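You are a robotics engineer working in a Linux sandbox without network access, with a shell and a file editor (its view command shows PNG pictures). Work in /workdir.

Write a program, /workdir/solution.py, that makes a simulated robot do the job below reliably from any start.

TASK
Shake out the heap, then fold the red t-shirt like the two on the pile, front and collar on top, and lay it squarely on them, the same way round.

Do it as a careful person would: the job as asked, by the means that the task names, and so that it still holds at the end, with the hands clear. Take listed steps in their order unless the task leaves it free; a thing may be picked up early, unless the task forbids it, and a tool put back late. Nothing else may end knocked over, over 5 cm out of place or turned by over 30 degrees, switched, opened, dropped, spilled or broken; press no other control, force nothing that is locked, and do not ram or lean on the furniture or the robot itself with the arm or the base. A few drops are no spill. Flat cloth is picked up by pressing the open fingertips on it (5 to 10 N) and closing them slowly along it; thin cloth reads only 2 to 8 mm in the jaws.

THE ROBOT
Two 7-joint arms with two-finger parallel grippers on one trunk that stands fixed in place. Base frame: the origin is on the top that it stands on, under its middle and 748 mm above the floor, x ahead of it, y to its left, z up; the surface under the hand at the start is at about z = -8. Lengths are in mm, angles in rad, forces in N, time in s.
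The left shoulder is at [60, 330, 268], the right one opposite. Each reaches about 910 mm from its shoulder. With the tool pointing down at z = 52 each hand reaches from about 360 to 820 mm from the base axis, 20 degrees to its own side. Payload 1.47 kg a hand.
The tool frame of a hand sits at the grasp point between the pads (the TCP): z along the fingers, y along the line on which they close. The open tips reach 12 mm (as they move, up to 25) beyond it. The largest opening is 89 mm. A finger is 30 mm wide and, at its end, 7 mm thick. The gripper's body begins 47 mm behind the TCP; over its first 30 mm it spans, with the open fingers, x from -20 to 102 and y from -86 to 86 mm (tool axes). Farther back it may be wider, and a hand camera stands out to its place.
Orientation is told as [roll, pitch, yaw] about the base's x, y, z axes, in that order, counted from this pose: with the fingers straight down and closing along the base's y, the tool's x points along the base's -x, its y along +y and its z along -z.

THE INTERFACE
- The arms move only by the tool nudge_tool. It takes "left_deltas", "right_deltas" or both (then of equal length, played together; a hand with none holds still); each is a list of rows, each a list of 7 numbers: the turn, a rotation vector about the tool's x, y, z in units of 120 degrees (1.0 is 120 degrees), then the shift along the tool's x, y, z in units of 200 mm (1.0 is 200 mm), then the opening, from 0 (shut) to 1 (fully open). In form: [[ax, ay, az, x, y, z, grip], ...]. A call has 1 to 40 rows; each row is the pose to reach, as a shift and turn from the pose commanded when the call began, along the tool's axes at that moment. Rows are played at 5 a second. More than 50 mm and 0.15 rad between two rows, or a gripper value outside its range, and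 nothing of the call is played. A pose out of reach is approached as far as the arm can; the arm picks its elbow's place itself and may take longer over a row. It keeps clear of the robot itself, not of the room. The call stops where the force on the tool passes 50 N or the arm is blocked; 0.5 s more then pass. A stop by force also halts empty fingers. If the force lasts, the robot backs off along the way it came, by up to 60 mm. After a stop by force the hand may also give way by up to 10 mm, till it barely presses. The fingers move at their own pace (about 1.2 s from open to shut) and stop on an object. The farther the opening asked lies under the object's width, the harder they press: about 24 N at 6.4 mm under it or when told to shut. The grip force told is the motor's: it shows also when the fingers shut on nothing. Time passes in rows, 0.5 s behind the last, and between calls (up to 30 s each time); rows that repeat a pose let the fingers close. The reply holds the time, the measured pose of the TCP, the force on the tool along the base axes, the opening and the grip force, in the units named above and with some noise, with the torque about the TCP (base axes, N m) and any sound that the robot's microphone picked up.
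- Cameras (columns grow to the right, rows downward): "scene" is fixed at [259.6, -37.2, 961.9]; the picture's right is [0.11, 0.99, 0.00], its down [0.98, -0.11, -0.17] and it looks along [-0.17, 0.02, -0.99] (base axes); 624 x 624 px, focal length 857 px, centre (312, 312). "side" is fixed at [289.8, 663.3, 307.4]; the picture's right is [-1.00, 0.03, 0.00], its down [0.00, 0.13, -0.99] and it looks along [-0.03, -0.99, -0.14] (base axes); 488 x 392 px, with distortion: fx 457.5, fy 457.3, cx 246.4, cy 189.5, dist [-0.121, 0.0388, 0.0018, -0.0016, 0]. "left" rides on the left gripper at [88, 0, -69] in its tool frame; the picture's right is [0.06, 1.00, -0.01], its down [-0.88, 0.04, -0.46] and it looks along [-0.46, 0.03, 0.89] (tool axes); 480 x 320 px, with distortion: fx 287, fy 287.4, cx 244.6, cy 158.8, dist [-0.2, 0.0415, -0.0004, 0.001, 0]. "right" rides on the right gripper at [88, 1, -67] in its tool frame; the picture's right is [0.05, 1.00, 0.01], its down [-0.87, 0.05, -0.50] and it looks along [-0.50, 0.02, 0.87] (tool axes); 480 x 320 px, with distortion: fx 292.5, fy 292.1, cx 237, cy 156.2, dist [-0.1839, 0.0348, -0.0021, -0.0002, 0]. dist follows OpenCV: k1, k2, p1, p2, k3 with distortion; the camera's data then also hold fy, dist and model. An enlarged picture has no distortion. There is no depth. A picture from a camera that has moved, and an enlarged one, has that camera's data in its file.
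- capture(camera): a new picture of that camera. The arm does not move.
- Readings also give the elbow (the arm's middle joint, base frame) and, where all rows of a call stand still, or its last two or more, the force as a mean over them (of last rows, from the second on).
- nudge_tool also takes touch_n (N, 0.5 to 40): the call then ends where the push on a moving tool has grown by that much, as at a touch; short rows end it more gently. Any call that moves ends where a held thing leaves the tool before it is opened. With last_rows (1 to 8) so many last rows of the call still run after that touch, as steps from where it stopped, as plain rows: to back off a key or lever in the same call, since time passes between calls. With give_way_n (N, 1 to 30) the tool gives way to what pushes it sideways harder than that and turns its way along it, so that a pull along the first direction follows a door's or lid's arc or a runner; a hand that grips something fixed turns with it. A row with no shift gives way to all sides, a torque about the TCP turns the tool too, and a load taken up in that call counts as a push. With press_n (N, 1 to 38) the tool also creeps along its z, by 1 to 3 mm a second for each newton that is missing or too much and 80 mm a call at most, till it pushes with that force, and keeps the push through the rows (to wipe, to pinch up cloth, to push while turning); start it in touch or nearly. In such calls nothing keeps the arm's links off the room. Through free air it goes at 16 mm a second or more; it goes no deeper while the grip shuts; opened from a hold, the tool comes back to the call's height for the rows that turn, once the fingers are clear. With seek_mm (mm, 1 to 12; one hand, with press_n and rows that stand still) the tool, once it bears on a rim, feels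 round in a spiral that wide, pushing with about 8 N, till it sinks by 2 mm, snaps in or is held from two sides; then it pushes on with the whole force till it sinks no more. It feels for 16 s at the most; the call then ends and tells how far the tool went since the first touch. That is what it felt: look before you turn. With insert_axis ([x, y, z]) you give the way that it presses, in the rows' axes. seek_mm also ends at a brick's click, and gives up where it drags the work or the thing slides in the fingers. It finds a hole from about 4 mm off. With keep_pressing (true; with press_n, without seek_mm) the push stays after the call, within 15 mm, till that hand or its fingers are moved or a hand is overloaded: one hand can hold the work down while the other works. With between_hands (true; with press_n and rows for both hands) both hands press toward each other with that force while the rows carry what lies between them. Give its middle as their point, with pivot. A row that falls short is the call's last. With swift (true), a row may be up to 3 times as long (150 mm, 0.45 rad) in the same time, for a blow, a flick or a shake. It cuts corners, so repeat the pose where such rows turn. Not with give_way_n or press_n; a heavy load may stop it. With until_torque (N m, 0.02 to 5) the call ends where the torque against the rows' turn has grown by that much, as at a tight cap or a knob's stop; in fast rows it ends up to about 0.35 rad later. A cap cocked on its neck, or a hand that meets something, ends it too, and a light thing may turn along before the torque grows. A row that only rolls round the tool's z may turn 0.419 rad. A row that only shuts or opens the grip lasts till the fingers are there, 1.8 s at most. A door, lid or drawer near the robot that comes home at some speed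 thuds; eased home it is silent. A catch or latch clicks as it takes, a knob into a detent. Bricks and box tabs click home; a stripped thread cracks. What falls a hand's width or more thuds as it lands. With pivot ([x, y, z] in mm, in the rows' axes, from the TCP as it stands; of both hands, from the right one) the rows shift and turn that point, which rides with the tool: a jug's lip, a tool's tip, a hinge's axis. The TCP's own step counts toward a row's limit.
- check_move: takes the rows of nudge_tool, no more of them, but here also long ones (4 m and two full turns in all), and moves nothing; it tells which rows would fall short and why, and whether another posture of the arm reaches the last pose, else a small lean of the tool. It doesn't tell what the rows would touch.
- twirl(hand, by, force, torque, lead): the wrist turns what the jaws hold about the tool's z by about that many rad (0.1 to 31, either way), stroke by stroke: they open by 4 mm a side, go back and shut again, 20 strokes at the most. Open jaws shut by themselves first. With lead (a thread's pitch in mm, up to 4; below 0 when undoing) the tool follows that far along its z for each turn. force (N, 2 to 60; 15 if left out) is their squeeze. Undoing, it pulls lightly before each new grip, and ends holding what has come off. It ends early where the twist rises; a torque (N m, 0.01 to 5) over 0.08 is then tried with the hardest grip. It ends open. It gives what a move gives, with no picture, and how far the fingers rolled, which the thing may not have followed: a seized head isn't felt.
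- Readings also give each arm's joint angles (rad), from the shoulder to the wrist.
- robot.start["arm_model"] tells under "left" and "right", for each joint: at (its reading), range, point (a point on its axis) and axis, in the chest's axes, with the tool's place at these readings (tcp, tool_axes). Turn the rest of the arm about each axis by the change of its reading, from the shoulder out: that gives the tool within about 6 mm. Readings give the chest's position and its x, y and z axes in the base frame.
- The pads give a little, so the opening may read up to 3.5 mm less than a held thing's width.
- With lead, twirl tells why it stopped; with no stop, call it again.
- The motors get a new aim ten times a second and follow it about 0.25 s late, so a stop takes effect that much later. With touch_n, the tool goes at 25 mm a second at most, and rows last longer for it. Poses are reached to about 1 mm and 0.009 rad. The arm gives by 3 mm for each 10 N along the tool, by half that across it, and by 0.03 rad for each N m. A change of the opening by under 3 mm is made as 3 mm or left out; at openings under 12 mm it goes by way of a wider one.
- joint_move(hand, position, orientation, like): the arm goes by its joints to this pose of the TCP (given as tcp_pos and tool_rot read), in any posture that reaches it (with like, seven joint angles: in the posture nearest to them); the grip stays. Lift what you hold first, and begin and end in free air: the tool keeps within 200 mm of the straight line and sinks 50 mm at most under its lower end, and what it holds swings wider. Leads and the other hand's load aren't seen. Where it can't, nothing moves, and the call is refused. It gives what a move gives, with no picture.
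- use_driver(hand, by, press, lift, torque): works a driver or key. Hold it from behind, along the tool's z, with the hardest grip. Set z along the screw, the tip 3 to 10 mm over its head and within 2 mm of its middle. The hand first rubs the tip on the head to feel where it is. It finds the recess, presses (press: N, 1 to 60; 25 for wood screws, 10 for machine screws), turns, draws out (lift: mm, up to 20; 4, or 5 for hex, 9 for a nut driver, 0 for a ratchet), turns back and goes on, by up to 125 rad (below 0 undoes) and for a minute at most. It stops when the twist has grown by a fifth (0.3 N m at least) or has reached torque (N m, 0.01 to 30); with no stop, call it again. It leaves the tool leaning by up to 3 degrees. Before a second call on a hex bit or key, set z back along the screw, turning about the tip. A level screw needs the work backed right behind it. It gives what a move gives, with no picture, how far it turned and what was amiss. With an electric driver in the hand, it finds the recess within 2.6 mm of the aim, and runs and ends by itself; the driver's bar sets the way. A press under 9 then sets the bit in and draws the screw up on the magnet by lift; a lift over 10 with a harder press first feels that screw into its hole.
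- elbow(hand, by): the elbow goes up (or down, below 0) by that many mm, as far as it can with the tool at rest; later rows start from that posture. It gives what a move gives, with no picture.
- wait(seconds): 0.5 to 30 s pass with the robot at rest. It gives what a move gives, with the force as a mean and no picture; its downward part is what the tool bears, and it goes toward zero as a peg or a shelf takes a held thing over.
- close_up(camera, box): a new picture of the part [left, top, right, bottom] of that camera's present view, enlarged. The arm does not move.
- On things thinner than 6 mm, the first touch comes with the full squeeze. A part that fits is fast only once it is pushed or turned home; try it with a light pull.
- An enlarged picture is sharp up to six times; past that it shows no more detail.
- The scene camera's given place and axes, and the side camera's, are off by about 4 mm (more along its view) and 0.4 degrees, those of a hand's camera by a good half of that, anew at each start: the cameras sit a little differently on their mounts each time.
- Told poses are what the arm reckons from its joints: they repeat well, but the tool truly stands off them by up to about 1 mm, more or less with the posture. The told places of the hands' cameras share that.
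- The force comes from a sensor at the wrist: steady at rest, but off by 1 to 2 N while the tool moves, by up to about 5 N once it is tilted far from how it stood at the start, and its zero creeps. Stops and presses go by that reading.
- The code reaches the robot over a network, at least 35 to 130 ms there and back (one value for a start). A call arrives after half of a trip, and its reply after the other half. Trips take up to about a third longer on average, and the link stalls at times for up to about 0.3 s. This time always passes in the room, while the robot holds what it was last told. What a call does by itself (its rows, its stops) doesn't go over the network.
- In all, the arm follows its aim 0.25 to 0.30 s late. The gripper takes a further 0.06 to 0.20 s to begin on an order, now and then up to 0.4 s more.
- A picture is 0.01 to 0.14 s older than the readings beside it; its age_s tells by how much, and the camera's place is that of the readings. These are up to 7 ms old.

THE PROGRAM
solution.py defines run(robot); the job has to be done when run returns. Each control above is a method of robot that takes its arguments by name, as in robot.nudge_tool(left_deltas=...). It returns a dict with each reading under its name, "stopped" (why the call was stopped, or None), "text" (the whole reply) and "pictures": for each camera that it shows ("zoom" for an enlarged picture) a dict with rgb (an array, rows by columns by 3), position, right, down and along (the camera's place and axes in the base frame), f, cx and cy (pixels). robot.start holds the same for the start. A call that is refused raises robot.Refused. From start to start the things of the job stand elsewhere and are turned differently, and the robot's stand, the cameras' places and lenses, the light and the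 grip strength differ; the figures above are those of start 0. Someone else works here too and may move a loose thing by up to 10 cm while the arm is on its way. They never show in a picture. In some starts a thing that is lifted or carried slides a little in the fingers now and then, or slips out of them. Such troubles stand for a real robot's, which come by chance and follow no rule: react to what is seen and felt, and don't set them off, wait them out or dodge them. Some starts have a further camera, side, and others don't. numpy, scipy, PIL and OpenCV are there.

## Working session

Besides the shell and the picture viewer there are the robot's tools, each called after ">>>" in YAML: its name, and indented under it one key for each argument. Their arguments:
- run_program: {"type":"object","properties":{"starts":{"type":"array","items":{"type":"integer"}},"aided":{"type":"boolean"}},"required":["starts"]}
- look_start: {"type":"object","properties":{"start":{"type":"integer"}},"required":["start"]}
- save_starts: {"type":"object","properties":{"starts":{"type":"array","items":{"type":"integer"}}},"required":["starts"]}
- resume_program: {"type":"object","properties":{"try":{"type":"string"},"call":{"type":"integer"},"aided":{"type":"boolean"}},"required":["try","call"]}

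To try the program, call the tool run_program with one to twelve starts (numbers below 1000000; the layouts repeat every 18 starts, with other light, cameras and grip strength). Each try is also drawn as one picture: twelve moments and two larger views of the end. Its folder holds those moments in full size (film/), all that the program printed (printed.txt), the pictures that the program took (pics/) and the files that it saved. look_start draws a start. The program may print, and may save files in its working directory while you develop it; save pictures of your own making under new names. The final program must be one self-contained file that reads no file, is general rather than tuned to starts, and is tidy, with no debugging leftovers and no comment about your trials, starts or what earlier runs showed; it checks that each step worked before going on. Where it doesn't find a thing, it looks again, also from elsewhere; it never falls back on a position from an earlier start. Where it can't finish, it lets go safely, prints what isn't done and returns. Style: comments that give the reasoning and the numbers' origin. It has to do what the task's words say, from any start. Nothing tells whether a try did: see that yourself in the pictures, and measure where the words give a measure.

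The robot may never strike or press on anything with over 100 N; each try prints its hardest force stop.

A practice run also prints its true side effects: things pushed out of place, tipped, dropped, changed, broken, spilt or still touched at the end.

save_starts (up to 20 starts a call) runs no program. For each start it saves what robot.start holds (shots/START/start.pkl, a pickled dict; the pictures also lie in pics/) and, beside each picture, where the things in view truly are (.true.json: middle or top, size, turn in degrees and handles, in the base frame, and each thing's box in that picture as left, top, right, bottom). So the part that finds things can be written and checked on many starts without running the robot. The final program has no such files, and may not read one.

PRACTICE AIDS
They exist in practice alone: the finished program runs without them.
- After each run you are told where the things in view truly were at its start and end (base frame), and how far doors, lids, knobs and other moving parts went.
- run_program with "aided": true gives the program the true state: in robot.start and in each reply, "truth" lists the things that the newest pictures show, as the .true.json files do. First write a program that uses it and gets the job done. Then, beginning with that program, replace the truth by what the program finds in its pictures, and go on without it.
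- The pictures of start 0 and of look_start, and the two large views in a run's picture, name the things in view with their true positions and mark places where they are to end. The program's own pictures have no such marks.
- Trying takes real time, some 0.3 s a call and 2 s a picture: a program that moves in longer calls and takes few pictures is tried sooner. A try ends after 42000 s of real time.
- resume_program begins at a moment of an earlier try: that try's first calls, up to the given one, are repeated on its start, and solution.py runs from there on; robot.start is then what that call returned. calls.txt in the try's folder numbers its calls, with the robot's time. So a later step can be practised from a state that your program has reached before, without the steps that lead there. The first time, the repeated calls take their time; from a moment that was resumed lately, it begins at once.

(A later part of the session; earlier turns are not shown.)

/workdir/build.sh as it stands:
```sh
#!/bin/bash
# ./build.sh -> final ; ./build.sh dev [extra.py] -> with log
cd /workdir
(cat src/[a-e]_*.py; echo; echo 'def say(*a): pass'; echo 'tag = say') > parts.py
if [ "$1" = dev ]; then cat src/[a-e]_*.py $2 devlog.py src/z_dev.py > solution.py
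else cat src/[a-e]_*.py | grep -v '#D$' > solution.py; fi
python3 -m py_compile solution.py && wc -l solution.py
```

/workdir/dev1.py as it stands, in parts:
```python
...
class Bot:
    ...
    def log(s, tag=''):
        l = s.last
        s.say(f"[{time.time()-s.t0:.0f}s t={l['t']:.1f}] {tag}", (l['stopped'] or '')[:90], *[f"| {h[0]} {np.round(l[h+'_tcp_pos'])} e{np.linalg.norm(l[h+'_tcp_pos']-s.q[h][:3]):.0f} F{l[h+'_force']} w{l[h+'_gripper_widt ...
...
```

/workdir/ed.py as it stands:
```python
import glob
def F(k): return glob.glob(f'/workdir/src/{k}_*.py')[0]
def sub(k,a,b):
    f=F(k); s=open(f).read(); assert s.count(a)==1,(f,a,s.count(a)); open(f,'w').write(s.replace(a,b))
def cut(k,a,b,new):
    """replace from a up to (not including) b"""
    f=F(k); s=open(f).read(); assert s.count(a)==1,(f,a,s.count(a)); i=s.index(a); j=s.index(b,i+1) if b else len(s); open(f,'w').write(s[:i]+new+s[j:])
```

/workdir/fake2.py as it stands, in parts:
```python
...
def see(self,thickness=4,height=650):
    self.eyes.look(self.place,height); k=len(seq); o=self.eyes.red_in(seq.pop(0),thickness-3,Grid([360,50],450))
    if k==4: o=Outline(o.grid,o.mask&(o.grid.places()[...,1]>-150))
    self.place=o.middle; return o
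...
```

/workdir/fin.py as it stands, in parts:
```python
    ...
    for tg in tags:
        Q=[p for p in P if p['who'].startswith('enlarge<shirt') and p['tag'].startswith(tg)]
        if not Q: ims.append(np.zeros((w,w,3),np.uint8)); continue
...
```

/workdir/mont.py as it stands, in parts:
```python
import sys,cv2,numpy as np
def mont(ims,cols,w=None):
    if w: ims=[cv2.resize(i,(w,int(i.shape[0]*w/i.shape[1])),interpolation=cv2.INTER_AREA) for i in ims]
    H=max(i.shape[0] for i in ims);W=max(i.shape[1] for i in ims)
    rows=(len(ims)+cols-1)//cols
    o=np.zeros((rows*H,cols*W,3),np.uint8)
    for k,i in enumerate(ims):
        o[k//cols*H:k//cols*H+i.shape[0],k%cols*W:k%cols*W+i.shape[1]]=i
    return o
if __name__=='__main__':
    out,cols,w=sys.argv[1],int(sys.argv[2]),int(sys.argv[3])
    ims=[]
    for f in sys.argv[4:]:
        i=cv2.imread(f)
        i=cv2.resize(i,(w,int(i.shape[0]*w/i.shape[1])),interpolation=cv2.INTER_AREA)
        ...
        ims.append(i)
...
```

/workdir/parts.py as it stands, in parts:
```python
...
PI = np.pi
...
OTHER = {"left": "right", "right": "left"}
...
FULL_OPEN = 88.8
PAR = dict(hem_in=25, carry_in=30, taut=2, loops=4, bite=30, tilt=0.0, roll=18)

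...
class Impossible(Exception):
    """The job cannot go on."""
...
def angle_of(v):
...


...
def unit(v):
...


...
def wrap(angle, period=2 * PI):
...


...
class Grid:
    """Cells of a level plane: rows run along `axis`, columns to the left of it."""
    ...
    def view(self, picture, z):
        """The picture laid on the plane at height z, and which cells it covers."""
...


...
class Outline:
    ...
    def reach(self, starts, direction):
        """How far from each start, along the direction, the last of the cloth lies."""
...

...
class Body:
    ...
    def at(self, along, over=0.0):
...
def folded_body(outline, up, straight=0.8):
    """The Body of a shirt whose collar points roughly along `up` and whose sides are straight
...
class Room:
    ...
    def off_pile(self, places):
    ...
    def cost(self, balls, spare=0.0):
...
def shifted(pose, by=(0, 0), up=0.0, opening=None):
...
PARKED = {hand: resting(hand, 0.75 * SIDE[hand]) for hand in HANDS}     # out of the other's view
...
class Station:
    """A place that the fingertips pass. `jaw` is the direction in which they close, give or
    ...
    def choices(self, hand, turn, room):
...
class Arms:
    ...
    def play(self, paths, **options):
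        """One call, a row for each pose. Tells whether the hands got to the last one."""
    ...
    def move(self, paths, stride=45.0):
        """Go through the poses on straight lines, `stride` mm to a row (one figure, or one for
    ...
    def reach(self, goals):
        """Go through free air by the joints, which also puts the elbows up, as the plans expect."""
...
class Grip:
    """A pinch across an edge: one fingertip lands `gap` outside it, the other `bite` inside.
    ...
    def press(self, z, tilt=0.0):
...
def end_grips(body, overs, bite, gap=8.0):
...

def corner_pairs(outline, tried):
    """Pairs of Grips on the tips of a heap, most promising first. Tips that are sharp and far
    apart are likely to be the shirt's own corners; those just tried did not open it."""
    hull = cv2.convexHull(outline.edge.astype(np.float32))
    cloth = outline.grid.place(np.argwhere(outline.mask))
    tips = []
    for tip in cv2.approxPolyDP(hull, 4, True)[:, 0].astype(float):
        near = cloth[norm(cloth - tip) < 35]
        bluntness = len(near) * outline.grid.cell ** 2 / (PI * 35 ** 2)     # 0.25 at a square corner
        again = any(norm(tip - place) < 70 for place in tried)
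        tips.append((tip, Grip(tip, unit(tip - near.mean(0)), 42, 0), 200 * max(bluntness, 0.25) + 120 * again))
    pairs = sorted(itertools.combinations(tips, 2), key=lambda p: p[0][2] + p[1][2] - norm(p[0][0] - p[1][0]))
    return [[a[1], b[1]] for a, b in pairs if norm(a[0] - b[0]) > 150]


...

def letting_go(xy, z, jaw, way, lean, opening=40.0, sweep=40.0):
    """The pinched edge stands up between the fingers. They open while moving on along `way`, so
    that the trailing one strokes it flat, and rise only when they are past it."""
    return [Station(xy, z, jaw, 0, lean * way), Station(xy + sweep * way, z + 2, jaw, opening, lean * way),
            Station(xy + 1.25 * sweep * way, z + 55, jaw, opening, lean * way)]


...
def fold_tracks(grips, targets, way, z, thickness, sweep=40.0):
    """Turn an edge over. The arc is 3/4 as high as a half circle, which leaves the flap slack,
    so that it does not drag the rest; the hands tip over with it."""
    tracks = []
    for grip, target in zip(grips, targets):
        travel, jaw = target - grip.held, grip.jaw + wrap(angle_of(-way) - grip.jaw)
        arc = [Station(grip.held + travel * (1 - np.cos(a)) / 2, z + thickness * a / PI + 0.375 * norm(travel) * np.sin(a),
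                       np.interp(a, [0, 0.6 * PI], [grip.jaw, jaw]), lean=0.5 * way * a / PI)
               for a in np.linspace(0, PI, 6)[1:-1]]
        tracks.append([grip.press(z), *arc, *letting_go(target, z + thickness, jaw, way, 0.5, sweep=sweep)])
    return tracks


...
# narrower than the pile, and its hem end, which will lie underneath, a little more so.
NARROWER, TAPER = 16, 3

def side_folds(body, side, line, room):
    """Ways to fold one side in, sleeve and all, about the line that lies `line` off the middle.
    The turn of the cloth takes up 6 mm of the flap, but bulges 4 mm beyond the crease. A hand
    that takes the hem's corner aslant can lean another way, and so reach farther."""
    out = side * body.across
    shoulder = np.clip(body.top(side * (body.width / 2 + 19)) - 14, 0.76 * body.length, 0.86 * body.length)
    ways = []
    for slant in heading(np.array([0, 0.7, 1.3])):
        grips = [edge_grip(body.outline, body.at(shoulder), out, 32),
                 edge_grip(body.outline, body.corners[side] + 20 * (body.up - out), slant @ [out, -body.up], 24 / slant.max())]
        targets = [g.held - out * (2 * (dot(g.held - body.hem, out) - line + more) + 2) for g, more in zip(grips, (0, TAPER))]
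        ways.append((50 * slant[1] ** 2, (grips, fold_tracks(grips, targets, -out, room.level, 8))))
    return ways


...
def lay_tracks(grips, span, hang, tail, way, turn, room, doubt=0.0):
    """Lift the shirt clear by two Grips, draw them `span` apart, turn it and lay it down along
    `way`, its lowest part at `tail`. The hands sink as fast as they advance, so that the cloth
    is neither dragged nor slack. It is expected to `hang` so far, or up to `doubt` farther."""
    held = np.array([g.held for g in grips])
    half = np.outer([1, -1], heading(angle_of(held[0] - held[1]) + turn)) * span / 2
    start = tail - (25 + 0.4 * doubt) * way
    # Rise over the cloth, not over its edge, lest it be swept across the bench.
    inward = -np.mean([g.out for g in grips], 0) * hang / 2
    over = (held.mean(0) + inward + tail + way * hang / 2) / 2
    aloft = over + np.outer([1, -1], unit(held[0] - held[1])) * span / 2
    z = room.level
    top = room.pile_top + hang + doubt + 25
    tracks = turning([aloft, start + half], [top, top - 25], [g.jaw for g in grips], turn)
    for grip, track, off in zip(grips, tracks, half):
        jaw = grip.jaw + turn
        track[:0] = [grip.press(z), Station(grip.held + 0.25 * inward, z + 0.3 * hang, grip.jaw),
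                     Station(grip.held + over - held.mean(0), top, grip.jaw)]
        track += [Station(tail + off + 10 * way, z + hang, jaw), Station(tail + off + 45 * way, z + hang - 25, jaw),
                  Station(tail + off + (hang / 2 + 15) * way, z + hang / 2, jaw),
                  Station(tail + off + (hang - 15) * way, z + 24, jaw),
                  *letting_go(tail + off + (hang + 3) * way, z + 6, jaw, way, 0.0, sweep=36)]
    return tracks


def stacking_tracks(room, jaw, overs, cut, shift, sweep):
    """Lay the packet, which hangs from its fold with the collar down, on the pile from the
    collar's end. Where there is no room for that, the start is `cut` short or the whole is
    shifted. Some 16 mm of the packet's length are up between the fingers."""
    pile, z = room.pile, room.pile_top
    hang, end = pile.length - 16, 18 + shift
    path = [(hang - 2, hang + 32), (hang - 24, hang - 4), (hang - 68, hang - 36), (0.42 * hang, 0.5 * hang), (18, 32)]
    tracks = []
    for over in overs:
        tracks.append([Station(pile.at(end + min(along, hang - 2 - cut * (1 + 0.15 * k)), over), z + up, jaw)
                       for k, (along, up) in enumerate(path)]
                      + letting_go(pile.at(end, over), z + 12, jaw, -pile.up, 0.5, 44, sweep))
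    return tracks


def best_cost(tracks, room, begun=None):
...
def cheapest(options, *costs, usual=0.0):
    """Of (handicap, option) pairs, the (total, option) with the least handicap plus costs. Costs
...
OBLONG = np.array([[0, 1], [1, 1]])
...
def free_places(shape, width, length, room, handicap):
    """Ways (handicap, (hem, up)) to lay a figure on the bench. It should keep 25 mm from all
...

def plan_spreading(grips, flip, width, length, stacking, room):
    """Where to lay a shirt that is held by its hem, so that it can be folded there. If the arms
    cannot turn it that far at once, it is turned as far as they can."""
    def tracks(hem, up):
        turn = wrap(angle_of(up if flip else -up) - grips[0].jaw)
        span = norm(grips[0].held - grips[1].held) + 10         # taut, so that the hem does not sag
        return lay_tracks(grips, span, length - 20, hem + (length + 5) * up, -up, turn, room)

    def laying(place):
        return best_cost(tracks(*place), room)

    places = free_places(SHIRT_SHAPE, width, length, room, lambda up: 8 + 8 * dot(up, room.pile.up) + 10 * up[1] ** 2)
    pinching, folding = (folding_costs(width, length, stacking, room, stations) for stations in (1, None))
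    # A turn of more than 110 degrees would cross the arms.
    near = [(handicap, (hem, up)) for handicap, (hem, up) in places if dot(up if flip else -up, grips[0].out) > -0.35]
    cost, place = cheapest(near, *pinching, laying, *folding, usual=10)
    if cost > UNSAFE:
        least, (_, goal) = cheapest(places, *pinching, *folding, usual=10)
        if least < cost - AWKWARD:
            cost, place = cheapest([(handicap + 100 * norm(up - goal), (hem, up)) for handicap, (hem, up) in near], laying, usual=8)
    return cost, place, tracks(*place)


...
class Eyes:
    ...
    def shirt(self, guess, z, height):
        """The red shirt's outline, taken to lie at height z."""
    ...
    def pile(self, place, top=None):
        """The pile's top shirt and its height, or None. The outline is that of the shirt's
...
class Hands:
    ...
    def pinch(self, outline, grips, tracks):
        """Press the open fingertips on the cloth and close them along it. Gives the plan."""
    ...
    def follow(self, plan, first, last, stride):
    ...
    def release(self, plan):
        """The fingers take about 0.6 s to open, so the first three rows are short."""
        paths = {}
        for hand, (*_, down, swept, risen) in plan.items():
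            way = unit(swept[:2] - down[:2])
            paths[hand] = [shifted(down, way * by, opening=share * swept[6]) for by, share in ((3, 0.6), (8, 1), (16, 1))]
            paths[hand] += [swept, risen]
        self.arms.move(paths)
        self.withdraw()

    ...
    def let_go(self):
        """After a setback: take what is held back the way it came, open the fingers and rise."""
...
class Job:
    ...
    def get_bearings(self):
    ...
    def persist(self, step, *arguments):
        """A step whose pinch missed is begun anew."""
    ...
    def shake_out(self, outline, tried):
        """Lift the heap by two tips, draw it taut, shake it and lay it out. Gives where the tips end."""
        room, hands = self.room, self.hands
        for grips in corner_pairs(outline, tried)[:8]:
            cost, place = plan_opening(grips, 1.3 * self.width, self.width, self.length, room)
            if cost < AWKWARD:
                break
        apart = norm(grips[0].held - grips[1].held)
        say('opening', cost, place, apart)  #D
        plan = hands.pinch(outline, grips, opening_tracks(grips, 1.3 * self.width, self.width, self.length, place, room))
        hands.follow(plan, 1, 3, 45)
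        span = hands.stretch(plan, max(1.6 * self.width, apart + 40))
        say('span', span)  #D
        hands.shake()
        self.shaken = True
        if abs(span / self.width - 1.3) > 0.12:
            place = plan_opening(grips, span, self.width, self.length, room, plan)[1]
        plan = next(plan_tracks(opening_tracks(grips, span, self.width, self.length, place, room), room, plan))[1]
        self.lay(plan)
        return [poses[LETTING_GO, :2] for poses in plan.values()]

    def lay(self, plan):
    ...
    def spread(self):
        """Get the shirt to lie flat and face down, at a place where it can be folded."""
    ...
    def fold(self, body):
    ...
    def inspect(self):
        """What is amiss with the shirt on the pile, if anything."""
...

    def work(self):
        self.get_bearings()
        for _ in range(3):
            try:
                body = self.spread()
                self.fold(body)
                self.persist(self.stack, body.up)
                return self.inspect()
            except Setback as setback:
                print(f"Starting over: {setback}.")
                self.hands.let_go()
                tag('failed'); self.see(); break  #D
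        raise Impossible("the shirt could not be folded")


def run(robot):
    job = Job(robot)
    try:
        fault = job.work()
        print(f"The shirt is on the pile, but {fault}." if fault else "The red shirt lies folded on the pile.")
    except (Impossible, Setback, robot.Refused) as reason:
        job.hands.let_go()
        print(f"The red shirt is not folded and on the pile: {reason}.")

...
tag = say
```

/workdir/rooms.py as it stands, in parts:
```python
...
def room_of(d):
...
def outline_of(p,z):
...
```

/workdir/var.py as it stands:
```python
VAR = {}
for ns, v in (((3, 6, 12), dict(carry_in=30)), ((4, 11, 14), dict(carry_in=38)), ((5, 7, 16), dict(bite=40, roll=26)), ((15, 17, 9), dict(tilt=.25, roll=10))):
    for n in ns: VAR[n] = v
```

```bash
cd /workdir; python3 tr2.py '017_*' | sed 's/cuffs [0-9]*//g'; python3 fin.py '017_*' 260 6 packet,final; for s in 219 76 77 79 81 83 84 86 87 88 89; do echo "$s $(grep '^VAR' runs/017_start$s/log.txt) $(grep -E '^\[.*\] (pinch|follow)<stack' runs/017_start$s/log.txt | grep -o 'w[0-9]*\.[0-9]' | tail -n +3| tr '\n' ' ')"; done
```

```text
tart219 strip hem 46  | packet hem 40  | hang hem 93  z [ 59.  66. 174. 178.] neck 75.0 | final hem 98 
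start76 strip hem 46  | packet hem 39  | hang hem 62  z [ 67.  49. 170. 156.] neck 76.0 | final hem 70 
start77 strip hem 48  | packet hem 41  | hang hem 27  z [ 73.  61. 181. 192.] neck 107.0 | final hem 40 
start78 strip hem 96 
start79 strip hem 32  | packet hem 36  | hang hem 42  z [ 70.  62. 205. 204.] neck 94.0 | final hem 70 
start81 strip hem 37  | packet hem 31  | hang hem 77  z [ 66.  72. 189. 180.] neck 81.0 | final hem 82 
start83 strip hem 66  | packet hem 95  | hang hem 118  z [ 86.  66. 153. 109.] neck 65.0 | final hem 116 
start84 strip hem 65  | packet hem 55  | hang hem 119  z [ 46.  50. 153. 116.] neck 72.0 | final hem 129 
start86 strip hem 61  | packet hem 41  | hang hem 87  z [ 64.  47. 167. 154.] neck 74.0 | final hem 102 
start87 strip hem 29  | packet hem 18  | hang hem 62  z [ 71.  69. 150. 165.] neck 79.0 | final hem 62 
start88 strip hem 46  | packet hem 46  | hang hem 74  z [ 55.  56. 211. 182.] neck 97.0 | final hem 80 
start89 strip hem 27  | packet hem 27  | hang hem 41  z [ 71.  57. 162. 158.] neck 69.0 | final hem 57 
219 VAR 3 {'carry_in': 30} w6.3 w7.8 w5.2 w7.0 w5.2 w6.7 
76 VAR 4 {'carry_in': 38} w8.1 w7.6 w7.6 w6.7 w7.6 w6.4 
77 VAR 5 {'bite': 40, 'roll': 26} w7.7 w7.7 w7.2 w7.2 w7.2 w7.2 
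79 VAR 7 {'bite': 40, 'roll': 26} w8.4 w8.4 w8.0 w8.0 w7.6 w7.6 
81 VAR 9 {'tilt': 0.25, 'roll': 10} w8.0 w8.0 w7.2 w7.2 w6.8 w6.8 
83 VAR 11 {'carry_in': 38} w6.5 w6.8 w4.8 w6.5 w4.0 w5.1 
84 VAR 12 {'carry_in': 30} w3.6 w7.6 w3.2 w6.9 w3.2 w6.4 
86 VAR 14 {'carry_in': 38} w7.1 w6.9 w6.9 w6.9 w6.0 w6.9 w6.0 w5.3 w6.4 w6.4 w5.3 w6.4 w5.3 w4.8 w6.4 
87 VAR 15 {'tilt': 0.25, 'roll': 10} w8.1 w8.1 w7.2 w7.2 w7.2 w7.2 w7.2 w6.7 w6.7 
88 VAR 16 {'bite': 40, 'roll': 26} w8.5 w7.6 w8.1 w6.9 w7.6 w6.4 
89 VAR 17 {'tilt': 0.25, 'roll': 10} w8.1 w7.6 w7.6 w6.9 w7.1 w6.4 
```

View /workdir/tmp/a.png

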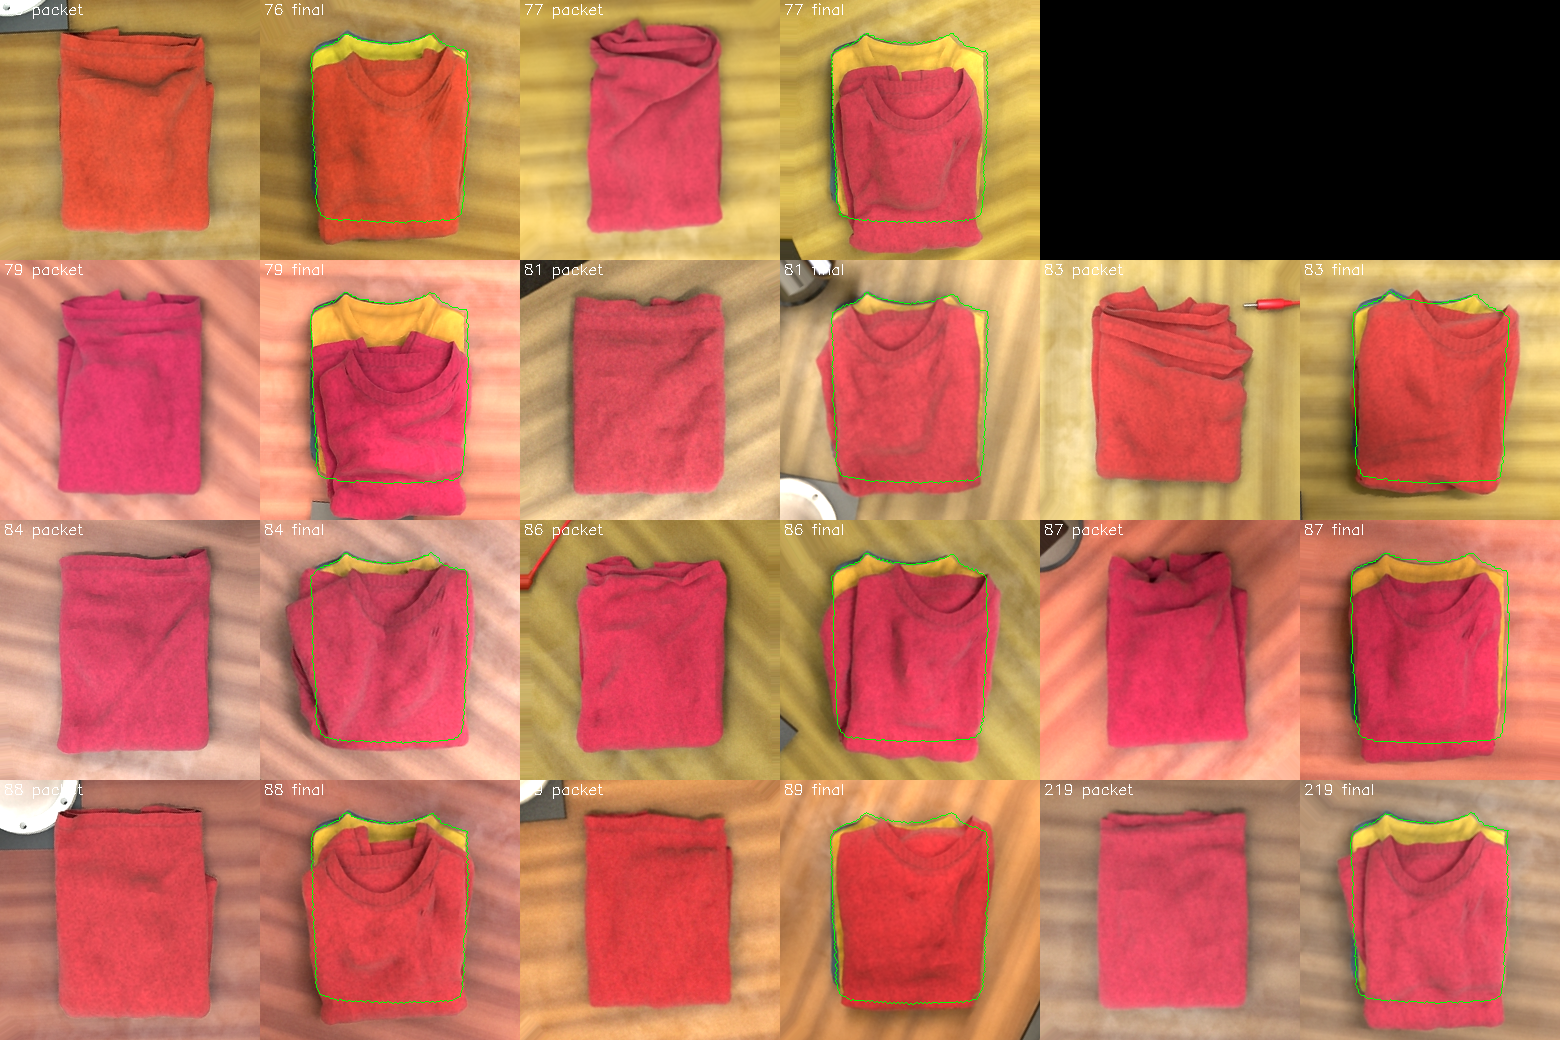

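```bash
cd /workdir && python3 - <<'E'
import pickle,cv2,numpy as np
from mont import mont; from parts import project
ims=[]
for s in (76,83,86,88,89,219):
    P=pickle.load(open(f'runs/017_start{s}/pics.pkl','rb'))
    for p in P:
        if p['tag'].endswith('_side'):
            im=p['rgb'][...,::-1].copy(); im=cv2.resize(im,(390,313)); cv2.putText(im,f"{s} {p['tag']}",(3,14),0,.5,(255,255,255),1); ims.append(im)
cv2.imwrite('tmp/a.png',mont(ims,4))
E
grep -v 'pic \|route\|swing' runs/017_start78/log.txt | tail -22 | sed -E 's/<persist<work//; s/el\[[^]]*\] j7 [-0-9.]+//g' | cut -c1-230
```

```text
[1392s t=192.8] follow<turn_over<fold_side<persist<fold<  | l [592 -40  31] F[0.0, -1.1, 2.4] w2.3  | r [ 311 -199   30] F[1.2, 1.2, 0.8] w2.3 
[1422s t=195.4] release<turn_over<fold_side<persist<fold  | l [565   2  88] F[0.0, 0.0, -0.9] w39.7  | r [ 284 -158   94] F[0.1, 0.9, 0.5] w40.3 
[1423s t=196.8] withdraw<release<turn_over<fold_side<per  | l [566   2 196] F[-0.2, 0.1, -0.7] w39.7  | r [ 284 -158  202] F[0.1, 0.9, 0.4] w40.3 
[1424s t=198.3] open_wide<look<shirt<see<expect<fold_sid  | l [565  -2 190] F[-0.1, 0.1, -0.8] w88.7  | r [ 286 -164  203] F[0.1, 0.8, 0.4] w88.7 
expect 241.97350427350426 437.5 got [570.65  36.85] [-0.77 -0.64] 233.33333333333331 432.5 9.823671200042085 70.48486014603694
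plan 7 {'left': [[494.46, 106.74, -4.02, 3.83, -0.12, -0.1, 33.0], [565.72, 20.88, 3.98, 3.83, 0.04, -0.29, 0.0]], 'right': [[203.59, -80.66, -4.02, 3.83, 0.12, 0.1, 49.0], [318.99, -219.7, 3.98, 3.83, 0.43, -0.29, 0.0]]}
   check can<approach<pinch<turn_over<fold_side<p every row is in reach
[1435s t=211.3] approach<pinch<turn_over<fold_side<persi  | l [492 105  97] F[-0.3, -0.1, 0.5] w33.1  | r [206 -78  95] F[0.6, 0.3, 0.3] w49.6 
drift [ 0. -0.]
drift [ 0. -0.]
[1443s t=212.7] pinch<turn_over<fold_side<persist<fold<w  | l [491 105  26] F[-0.2, 0.1, 0.5] w33.1  | r [207 -78  24] F[-0.1, 0.7, 0.1] w49.6 
[1481s t=215.2] pinch<turn_over<fold_side<persist<fold<w  | l [502  95  24] F[-1.9, 1.0, 8.0] w2.3  | r [221 -94  24] F[0.1, -0.3, 8.2] w4.1 
[1549s t=218.4] follow<turn_over<fold_side<persist<fold<  | l [566  14  29] F[-0.2, -0.1, 2.2] w2.9  | r [ 329 -228   29] F[-0.1, 0.5, 1.6] w4.1 
[1599s t=221.2] release<turn_over<fold_side<persist<fold  | l [594 -20  80] F[-0.2, 0.0, 0.3] w40.0  | r [ 360 -266   93] F[-0.4, -0.3, 0.3] w40.0 
[1600s t=222.6] withdraw<release<turn_over<fold_side<per  | l [555 -20 189] F[-0.4, 0.0, 0.3] w40.0  | r [ 360 -266  201] F[-0.1, -0.1, 0.1] w40.0 
[1602s t=224.7] open_wide<look<shirt<see<expect<fold_hem  | l [557 -19 178] F[-0.1, 0.2, 0.4] w88.7  | r [ 356 -263  202] F[0.0, -0.2, 0.3] w88.7 
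expect 160.56923076923078 437.5 got [590.31  -0.27] [-0.7  -0.72] 168.19909502262442 429.5 16.841808515466287 12.467930073577989
[1612s t=235.8] let_go<work  | l [294 548 452] F[-0.1, 0.0, -0.1] w88.7  | r [368 -87 607] F[0.6, 0.9, 0.5] w88.7 
[1613s t=236.9] withdraw<let_go<work  | l [294 547 452] F[-0.2, 0.1, -0.1] w88.7  | r [ 310 -144  607] F[0.5, 0.9, 0.6] w88.7 
[1617s t=241.8] let_go  | l [294 548 452] F[-0.2, -0.1, 0.1] w88.7  | r [367 -88 608] F[0.9, 1.3, 0.8] w88.7 
[1618s t=242.8] withdraw<let_go  | l [294 548 452] F[-0.3, -0.1, 0.0] w88.7  | r [ 310 -144  606] F[0.7, 1.2, 0.2] w88.7 
END 1618.1885673999786
```

View /workdir/tmp/a.png

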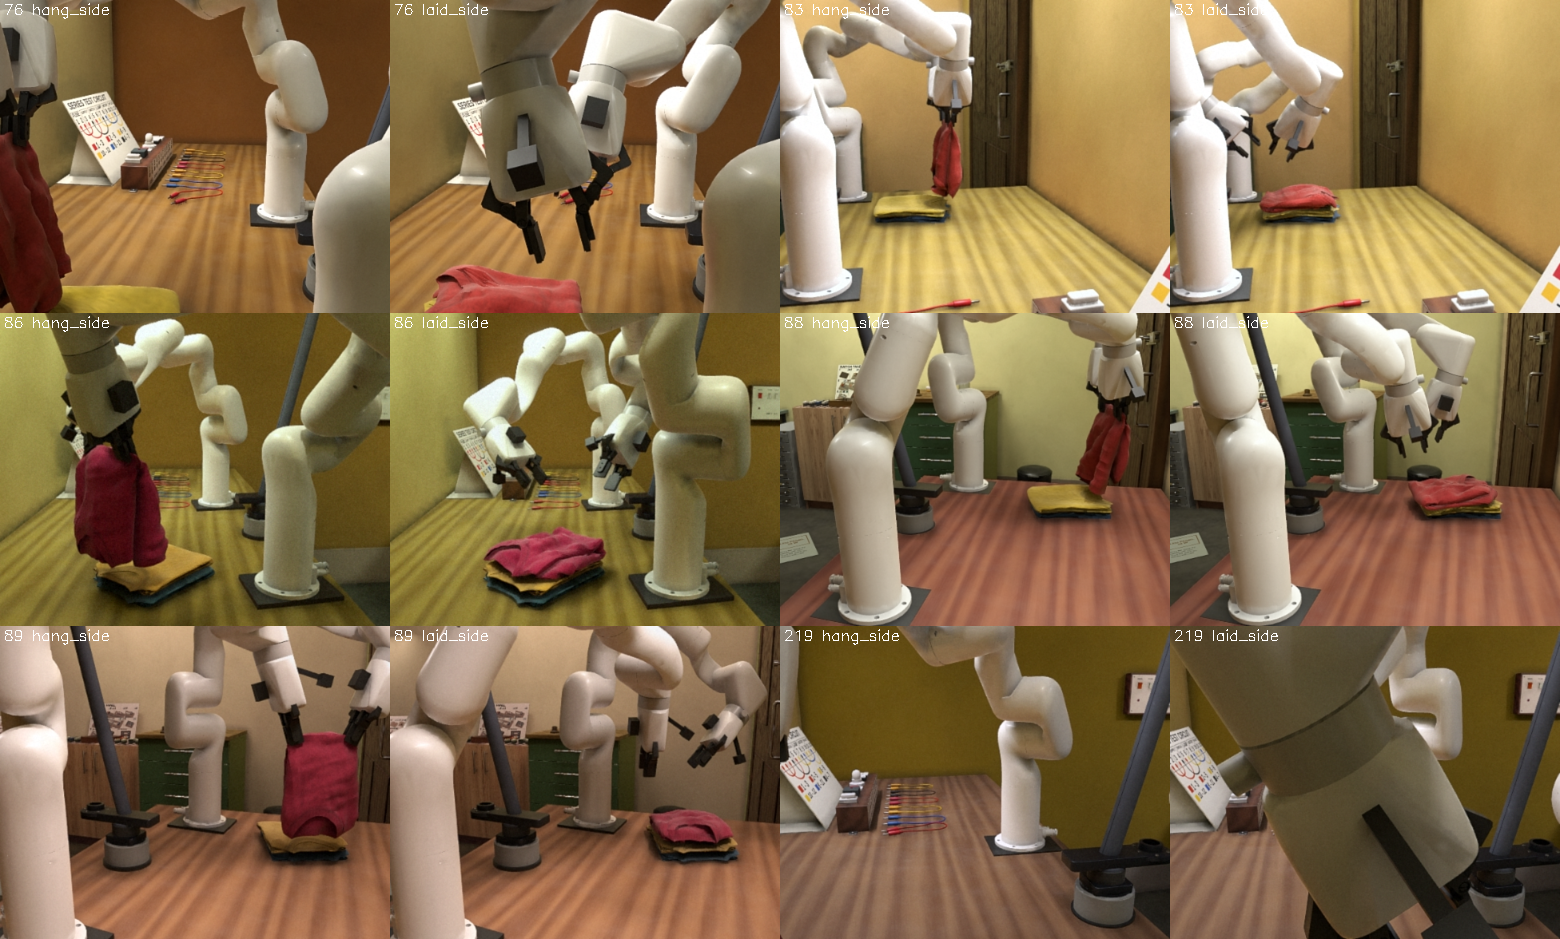

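```bash
cd /workdir && python3 fin.py '017_*' 200 8 spread,strip; python3 - <<'E'
import pickle,glob
for d in sorted(glob.glob('/workdir/runs/01[67]_*')):
    P=pickle.load(open(d+'/pics.pkl','rb')); t=P[-1]['truth']; t0=[p for p in P if p['tag'].startswith('pile') or 'pile' in p['who']][-1]['truth']
    print(d.split('/')[-1][4:], t['red t-shirt']['top_z']-t0['folded yellow t-shirt']['top_z'], t0['folded yellow t-shirt']['top_z']-t0['folded blue t-shirt']['top_z'] if 'folded blue t-shirt' in t0 else '', end=' | ')
E
```

```text
start54 40.0 21.0 | start55 35.0 20.0 | start60 38.0 20.0 | start61 41.0 21.0 | start62 44.0 21.0 | start63 0.0 20.0 | start64 39.0 20.0 | start65 47.0 21.0 | start66 45.0 20.0 | start68 38.0 20.0 | start69 35.0 20.0 | start71 35.0 20.0 | start219 36.0 20.0 | start76 39.0 20.0 | start77 42.0 20.0 | start78 4.0 20.0 | start79 42.0 21.0 | start81 43.0 20.0 | start83 34.0 21.0 | start84 37.0 20.0 | start86 38.0 20.0 | start87 43.0 20.0 | start88 38.0 20.0 | start89 40.0 20.0 | 
```

View /workdir/tmp/a.png

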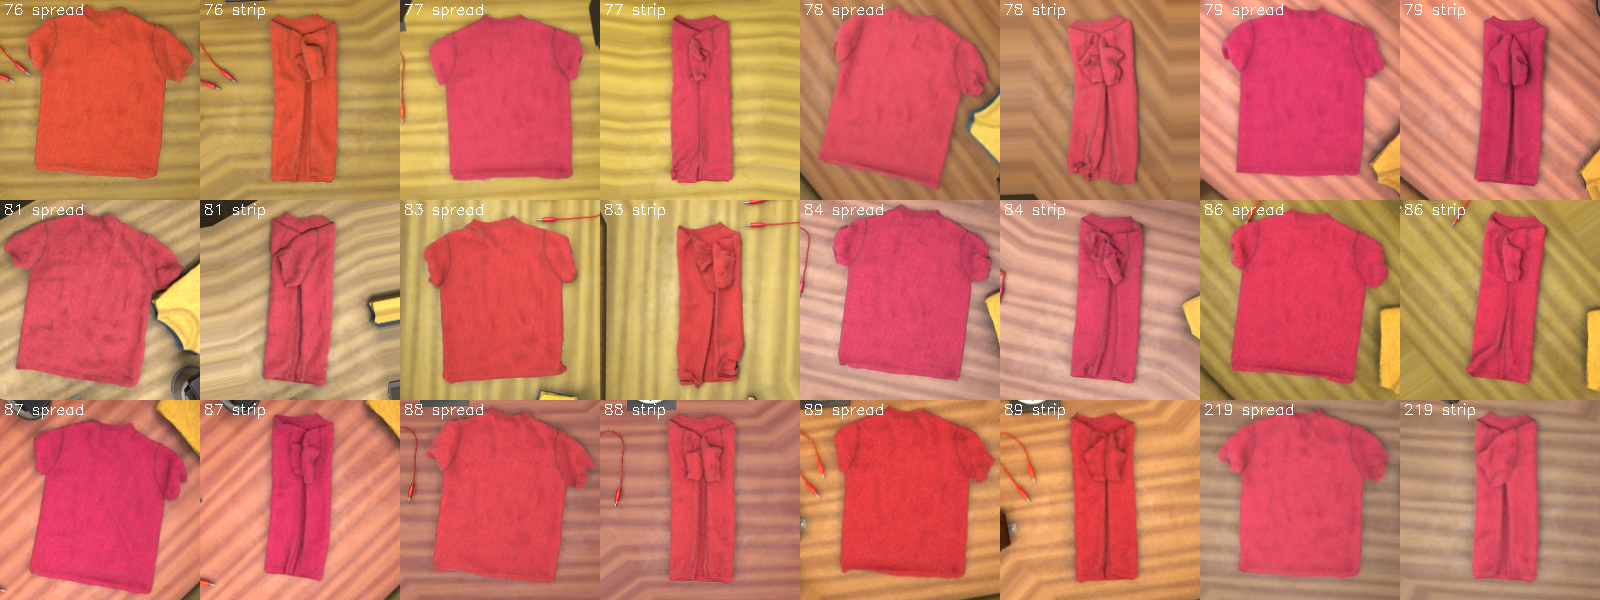

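```bash
cd /workdir && python3 - <<'E'
import pickle,cv2,numpy as np
from mont import mont; from parts import *
ims=[]
for s in (77,78,83,86):
    d=f'runs/017_start{s}'; P=[p for p in pickle.load(open(d+'/pics.pkl','rb')) if p['who'].startswith('enlarge<shirt') and p['tag'][:4] in('side','stri')]
    E=[l.replace('[',' ').replace(']',' ').split() for l in open(d+'/log.txt') if l.startswith('expect')]
    hem=np.array(E[0][4:6],float); up=unit(np.array(E[0][6:8],float))
    for p in P:
        g=Grid(hem+60*up,(110,190),.8,-up); im=np.ascontiguousarray(g.view(p,0)[0].astype(np.uint8)[...,::-1]); cv2.putText(im,f"{s} {p['tag']}",(3,14),0,.5,(255,255,255),1); ims.append(im)
    print(s,[l[:200] for l in open(d+'/log.txt') if l.startswith('plan')][2:4])
cv2.imwrite('tmp/a.png',mont(ims,3))
E
```

```text
77 ["plan 5 {'left': [[190.59, -194.16, -0.36, 2.98, 0.15, -0.02, 44.0], [221.87, 2.82, 7.64, 2.98, 0.19, 0.22, 0.0]], 'right': [[522.11, -209.56, -0.36, 2.98, 0.0, -0.0, 32.0], [543.74, -73.42, 7.64, 2.98", "plan 6 {'left': [[249.79, 169.32, -0.36, 2.97, 0.15, -0.03, 42.0], [218.68, -9.21, 7.64, 2.97, 0.06, -0.52, 0.0]], 'right': [[575.21, 87.41, -0.36, 2.97, -0.0, 0.0, 33.0], [550.82, -52.54, 7.64, 2.97,"]
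78 ["plan 12 {'left': [[673.47, -153.81, -4.02, 1.87, -0.13, 0.43, 32.91], [590.19, -48.74, 3.98, 0.57, 0.12, 0.37, 0.0]], 'right': [[411.55, -360.45, -4.02, 3.71, 0.13, 0.08, 40.0], [315.51, -211.71, 3.98", "plan 7 {'left': [[494.46, 106.74, -4.02, 3.83, -0.12, -0.1, 33.0], [565.72, 20.88, 3.98, 3.83, 0.04, -0.29, 0.0]], 'right': [[203.59, -80.66, -4.02, 3.83, 0.12, 0.1, 49.0], [318.99, -219.7, 3.98, 3.83"]
83 ["plan 12 {'left': [[593.62, -45.84, -4.16, 1.56, 0.0, 0.0, 32.0], [459.65, -44.01, 3.84, 1.56, -0.5, 0.01, 0.0]], 'right': [[624.5, -379.35, -4.16, 4.7, 0.0, 0.3, 46.0], [432.67, -376.73, 3.84, 4.7, -0", "plan 10 {'left': [[292.87, -61.58, -4.16, 1.55, -0.0, -0.0, 39.0], [414.73, -64.13, 3.84, 1.55, 0.5, -0.01, 0.0]], 'right': [[270.13, -378.53, -4.16, 1.55, -0.01, -0.45, 44.0], [415.71, -381.58, 3.84,"]
86 ["plan 8 {'left': [[632.85, -109.95, -9.32, 0.55, -0.26, -0.16, 33.0], [558.55, 12.36, -1.32, 0.55, -0.39, 0.06, 0.0]], 'right': [[360.55, -314.57, -9.32, 3.69, 0.13, 0.08, 45.0], [257.69, -145.26, -1.3", "plan 5 {'left': [[476.44, 152.64, -9.32, 0.55, -0.0, -0.0, 32.0], [546.82, 36.82, -1.32, 0.55, 0.13, -0.21, 0.0]], 'right': [[168.95, -1.93, -9.32, 3.69, 0.13, 0.08, 43.0], [262.03, -155.09, -1.32, 3."]
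```

View /workdir/tmp/a.png

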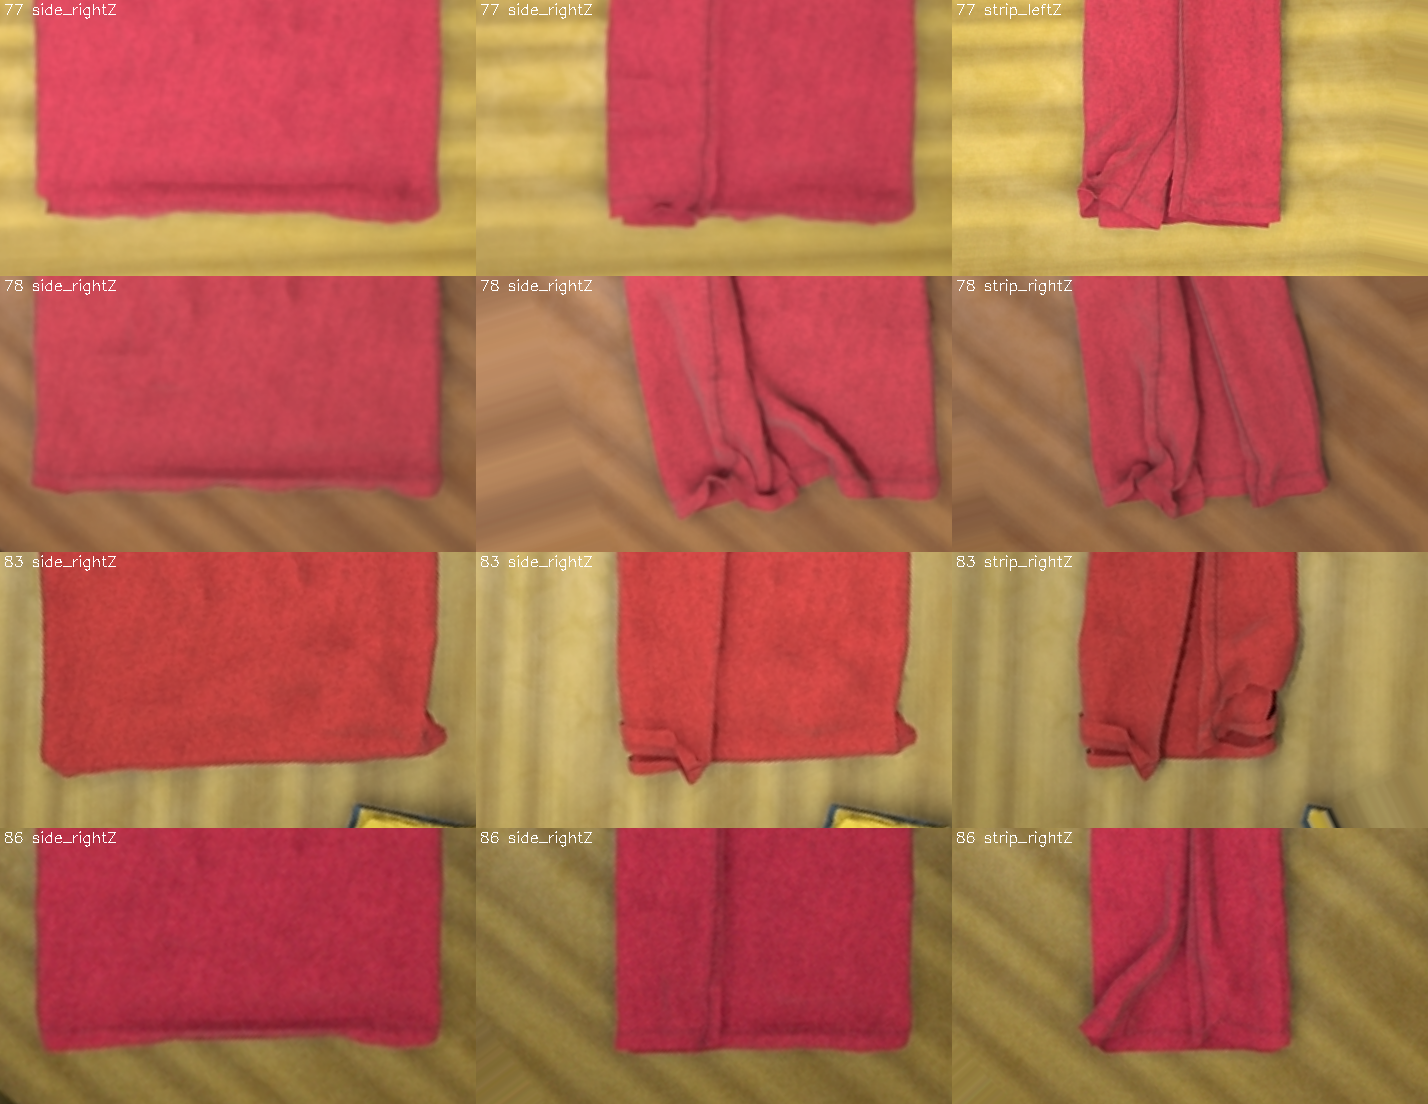

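```bash
cd /workdir && python3 - <<'E'
from ed import *
sub('a',"PAR = dict(hem_in=25, carry_in=30, taut=2, loops=4, bite=30, tilt=0.0, roll=18)","PAR = dict(hem_in=25, carry_in=30, taut=2, loops=9, bite=31, tilt=0.25, roll=4, redo=0, pat=0, tries=2)")
sub('d','''def letting_go(xy, z, jaw, way, lean, opening=40.0, sweep=40.0):
    """The pinched edge stands up between the fingers. They open while moving on along `way`, so
    that the trailing one strokes it flat, and rise only when they are past it."""
    return [Station(xy, z, jaw, 0, lean * way), Station(xy + sweep * way, z + 2, jaw, opening, lean * way),
''','''def letting_go(xy, z, jaw, way, lean, sweep, rise):
    """The pinched edge stands up between the fingers. They open while moving on along `way`, so
    that the trailing one tips it over. Meanwhile they `rise` only enough to clear cloth ahead."""
    opening = 42
    return [Station(xy, z, jaw, 0, lean * way), Station(xy + sweep * way, z + rise, jaw, opening, lean * way),
''')
sub('d',"jaw, way, 0.5, sweep=sweep)","jaw, way, 0.5, sweep, 7)")
sub('d',"jaw, way, 0.0, sweep=36)","jaw, way, 0.0, 36, 2)")
sub('d',"z + 12, jaw, -pile.up, 0.5, 44, sweep)","z + 13, jaw, -pile.up, 0.5, sweep, 6)")
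sub('d',"-out, room.level, 8)","-out, room.level, 11)")
sub('d',"NARROWER, TAPER = 16, 3","NARROWER, TAPER = 9, 3")
sub('d',"""    hang, end = pile.length - 16, 18 + shift
    path = [(hang - 2, hang + 32), (hang - 24, hang - 4), (hang - 68, hang - 36), (0.42 * hang, 0.5 * hang), (18, 32)]
""","""    hang, end = pile.length - 10, 30 + shift
    path = [(hang - 12, hang + 32), (hang - 34, hang - 4), (hang - 78, hang - 36), (0.39 * hang, 0.5 * hang), (16, 33)]
""")
sub('d',"min(along, hang - 2 - cut","min(along, hang - 12 - cut")
sub('e',"""paths[hand] = [shifted(down, way * by, opening=share * swept[6]) for by, share in ((3, 0.6), (8, 1), (16, 1))]""",
"""paths[hand] = [shifted(down, way * by, (swept[2] - down[2]) * by / 16, share * swept[6])
                           for by, share in ((3, 0.6), (8, 1), (16, 1))]""")
# unstack
sub('d',"def corner_pairs(outline, tried):","def corner_pairs(outline, tried, room):")
sub('d','''those just tried did not open it."""''','''those just tried did not open it. A pinch
    on the pile would take the yellow shirt along."""''')
sub('d',"""        tips.append((tip, Grip(tip, unit(tip - near.mean(0)), 42, 0), 200 * max(bluntness, 0.25) + 120 * again))
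""","""        grip = Grip(tip, unit(tip - near.mean(0)), 42, 0)
        if room.off_pile(grip.middle) > 20:
            tips.append((tip, grip, 200 * max(bluntness, 0.25) + 120 * again))
""")
sub('d',"def plan_spreading(",'''def plan_unstacking(packet, room):
    """Grips and tracks that take the packet off the pile again. The level, shallow pinches in
    its thick fold do not get down to the yellow shirt."""
    def way(option):
        inset, (tail, up) = option
        grips = end_grips(packet, (packet.width / 2 - 25) * np.array([1, -1]), inset + 28, 2 - inset)
        turn = wrap(angle_of(up) - grips[0].jaw, PI)
        tracks = lay_tracks(grips, packet.width - 50, packet.length, tail, up, turn, room, doubt=30 + inset)
        return grips, [[grip.press(room.pile_top + 8), *track[1:]] for grip, track in zip(grips, tracks)]

    places = free_places(OBLONG, 1.6 * packet.width, 1.3 * packet.length, room, lambda up: 0)
    options = [(handicap + inset, (inset, place)) for handicap, place in places for inset in (0, 30, 60)]
    return way(cheapest(options, lambda option: best_cost(way(option)[1], room), usual=50)[1])


def plan_spreading(''')
sub('e',"""        for grips in corner_pairs(outline, tried)[:8]:
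""","""        pairs = corner_pairs(outline, tried, room)[:8]
        if not pairs:
            raise Impossible("the shirt has no two tips that can be taken")
        for grips in pairs:
""")
cut('e',"    def work(self):","def run(robot):",'''    def unstack(self):
        room, hands = self.room, self.hands
        tag('unstack')  #D
        packet = folded_body(self.see(room.pile_top + 10 - room.level, 500), room.pile.up)
        plan = hands.pinch(packet.outline, *plan_unstacking(packet, room))
        hands.follow(plan, 1, 4, 40)
        self.lay(plan)

    def pat(self):  #D
        room, arms = self.room, self.arms  #D
        hand = 'left' if room.pile.outline.middle[1] > 0 else 'right'  #D
        for along in (70, 125, 175):  #D
            pose = min((Station(room.pile.at(along), room.pile_top + 50, angle_of(room.pile.across), 50, pressing=True).choices(hand, t * PI, room) for t in range(-2, 3)), key=lambda c: c.cost[0]).poses[0]  #D
            arms.reach({hand: shifted(pose, up=80), OTHER[hand]: PARKED[OTHER[hand]]})  #D
            arms.move({hand: [pose, shifted(pose, up=-28)]})  #D
            arms.play({hand: [arms.pose[hand]] * 6}, press_n=12)  #D
            arms.move({hand: [shifted(pose, up=80)]})  #D
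        tag('fin2'); self.see(room.pile_top + 10 - room.level, 500)  #D
  #D
    def work(self):
        """Gives what is amiss with the shirt on the pile at the end, if anything."""
        self.get_bearings()
        for tries_left in reversed(range(PAR['tries'])):
            try:
                body = self.spread()
                self.fold(body)
                self.persist(self.stack, body.up)
            except Setback as setback:
                print(f"Starting over: {setback}.")
                self.hands.let_go()
                continue
            fault = self.inspect()
            if PAR['pat']: self.pat()  #D
            fault = fault or (PAR['redo'] and tries_left and 'forced')  #D
            if not fault or not tries_left:
                return fault
            print(f"Starting over: {fault}.")
            try:
                self.persist(self.unstack)
            except Setback:
                self.hands.let_go()
                return fault
        raise Impossible("the shirt could not be folded")


''')
E
cat > var.py <<'E'
VAR = {}
for ns, v in (((3, 8, 12), dict(carry_in=24, redo=1)), ((4, 1, 14), dict(carry_in=30, redo=1)), ((0, 2, 6), dict(carry_in=24, pat=1)), ((10, 11, 7), dict(carry_in=30, taut=4, pat=1))):
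    for n in ns: VAR[n] = v
E
./build.sh dev var.py; cat > t6.py <<'E'
from rooms import *; import time
for s in (76,81,83,89):
    r,S=room_of(f'runs/017_start{s}'); b=folded_body(outline_of(S[-1],r.pile_top+10),r.pile.up); t=time.time()
    g,tr=plan_unstacking(b,r); print(s,best_cost(tr,r),g[0].middle,tr[0][-3].pose[:2],time.time()-t)
for s in (64,54):
    r,S=room_of(f'runs/016_start{s}'); b=folded_body(outline_of(S[-1],r.pile_top+10),r.pile.up); t=time.time()
    g,tr=plan_unstacking(b,r); print(s,best_cost(tr,r),g[0].middle,tr[0][-3].pose[:2],time.time()-t)
E
python3 t6.py; timeout 500 python3 fake2.py 2>&1 | grep -v route | tail -3 | cut -c1-200
```

```text
1681 solution.py
Still running in the background as job /tmp/bash_jobs.1000/5a35f4df28e0 (pid 6081).
```

```bash
cd /workdir && cat /tmp/bash_jobs.1000/5a35f4df28e0/stdout /tmp/bash_jobs.1000/5a35f4df28e0/stderr; kill -- -$(cat /tmp/bash_jobs.1000/5a35f4df28e0/pid)
```

```text
1681 solution.py
```

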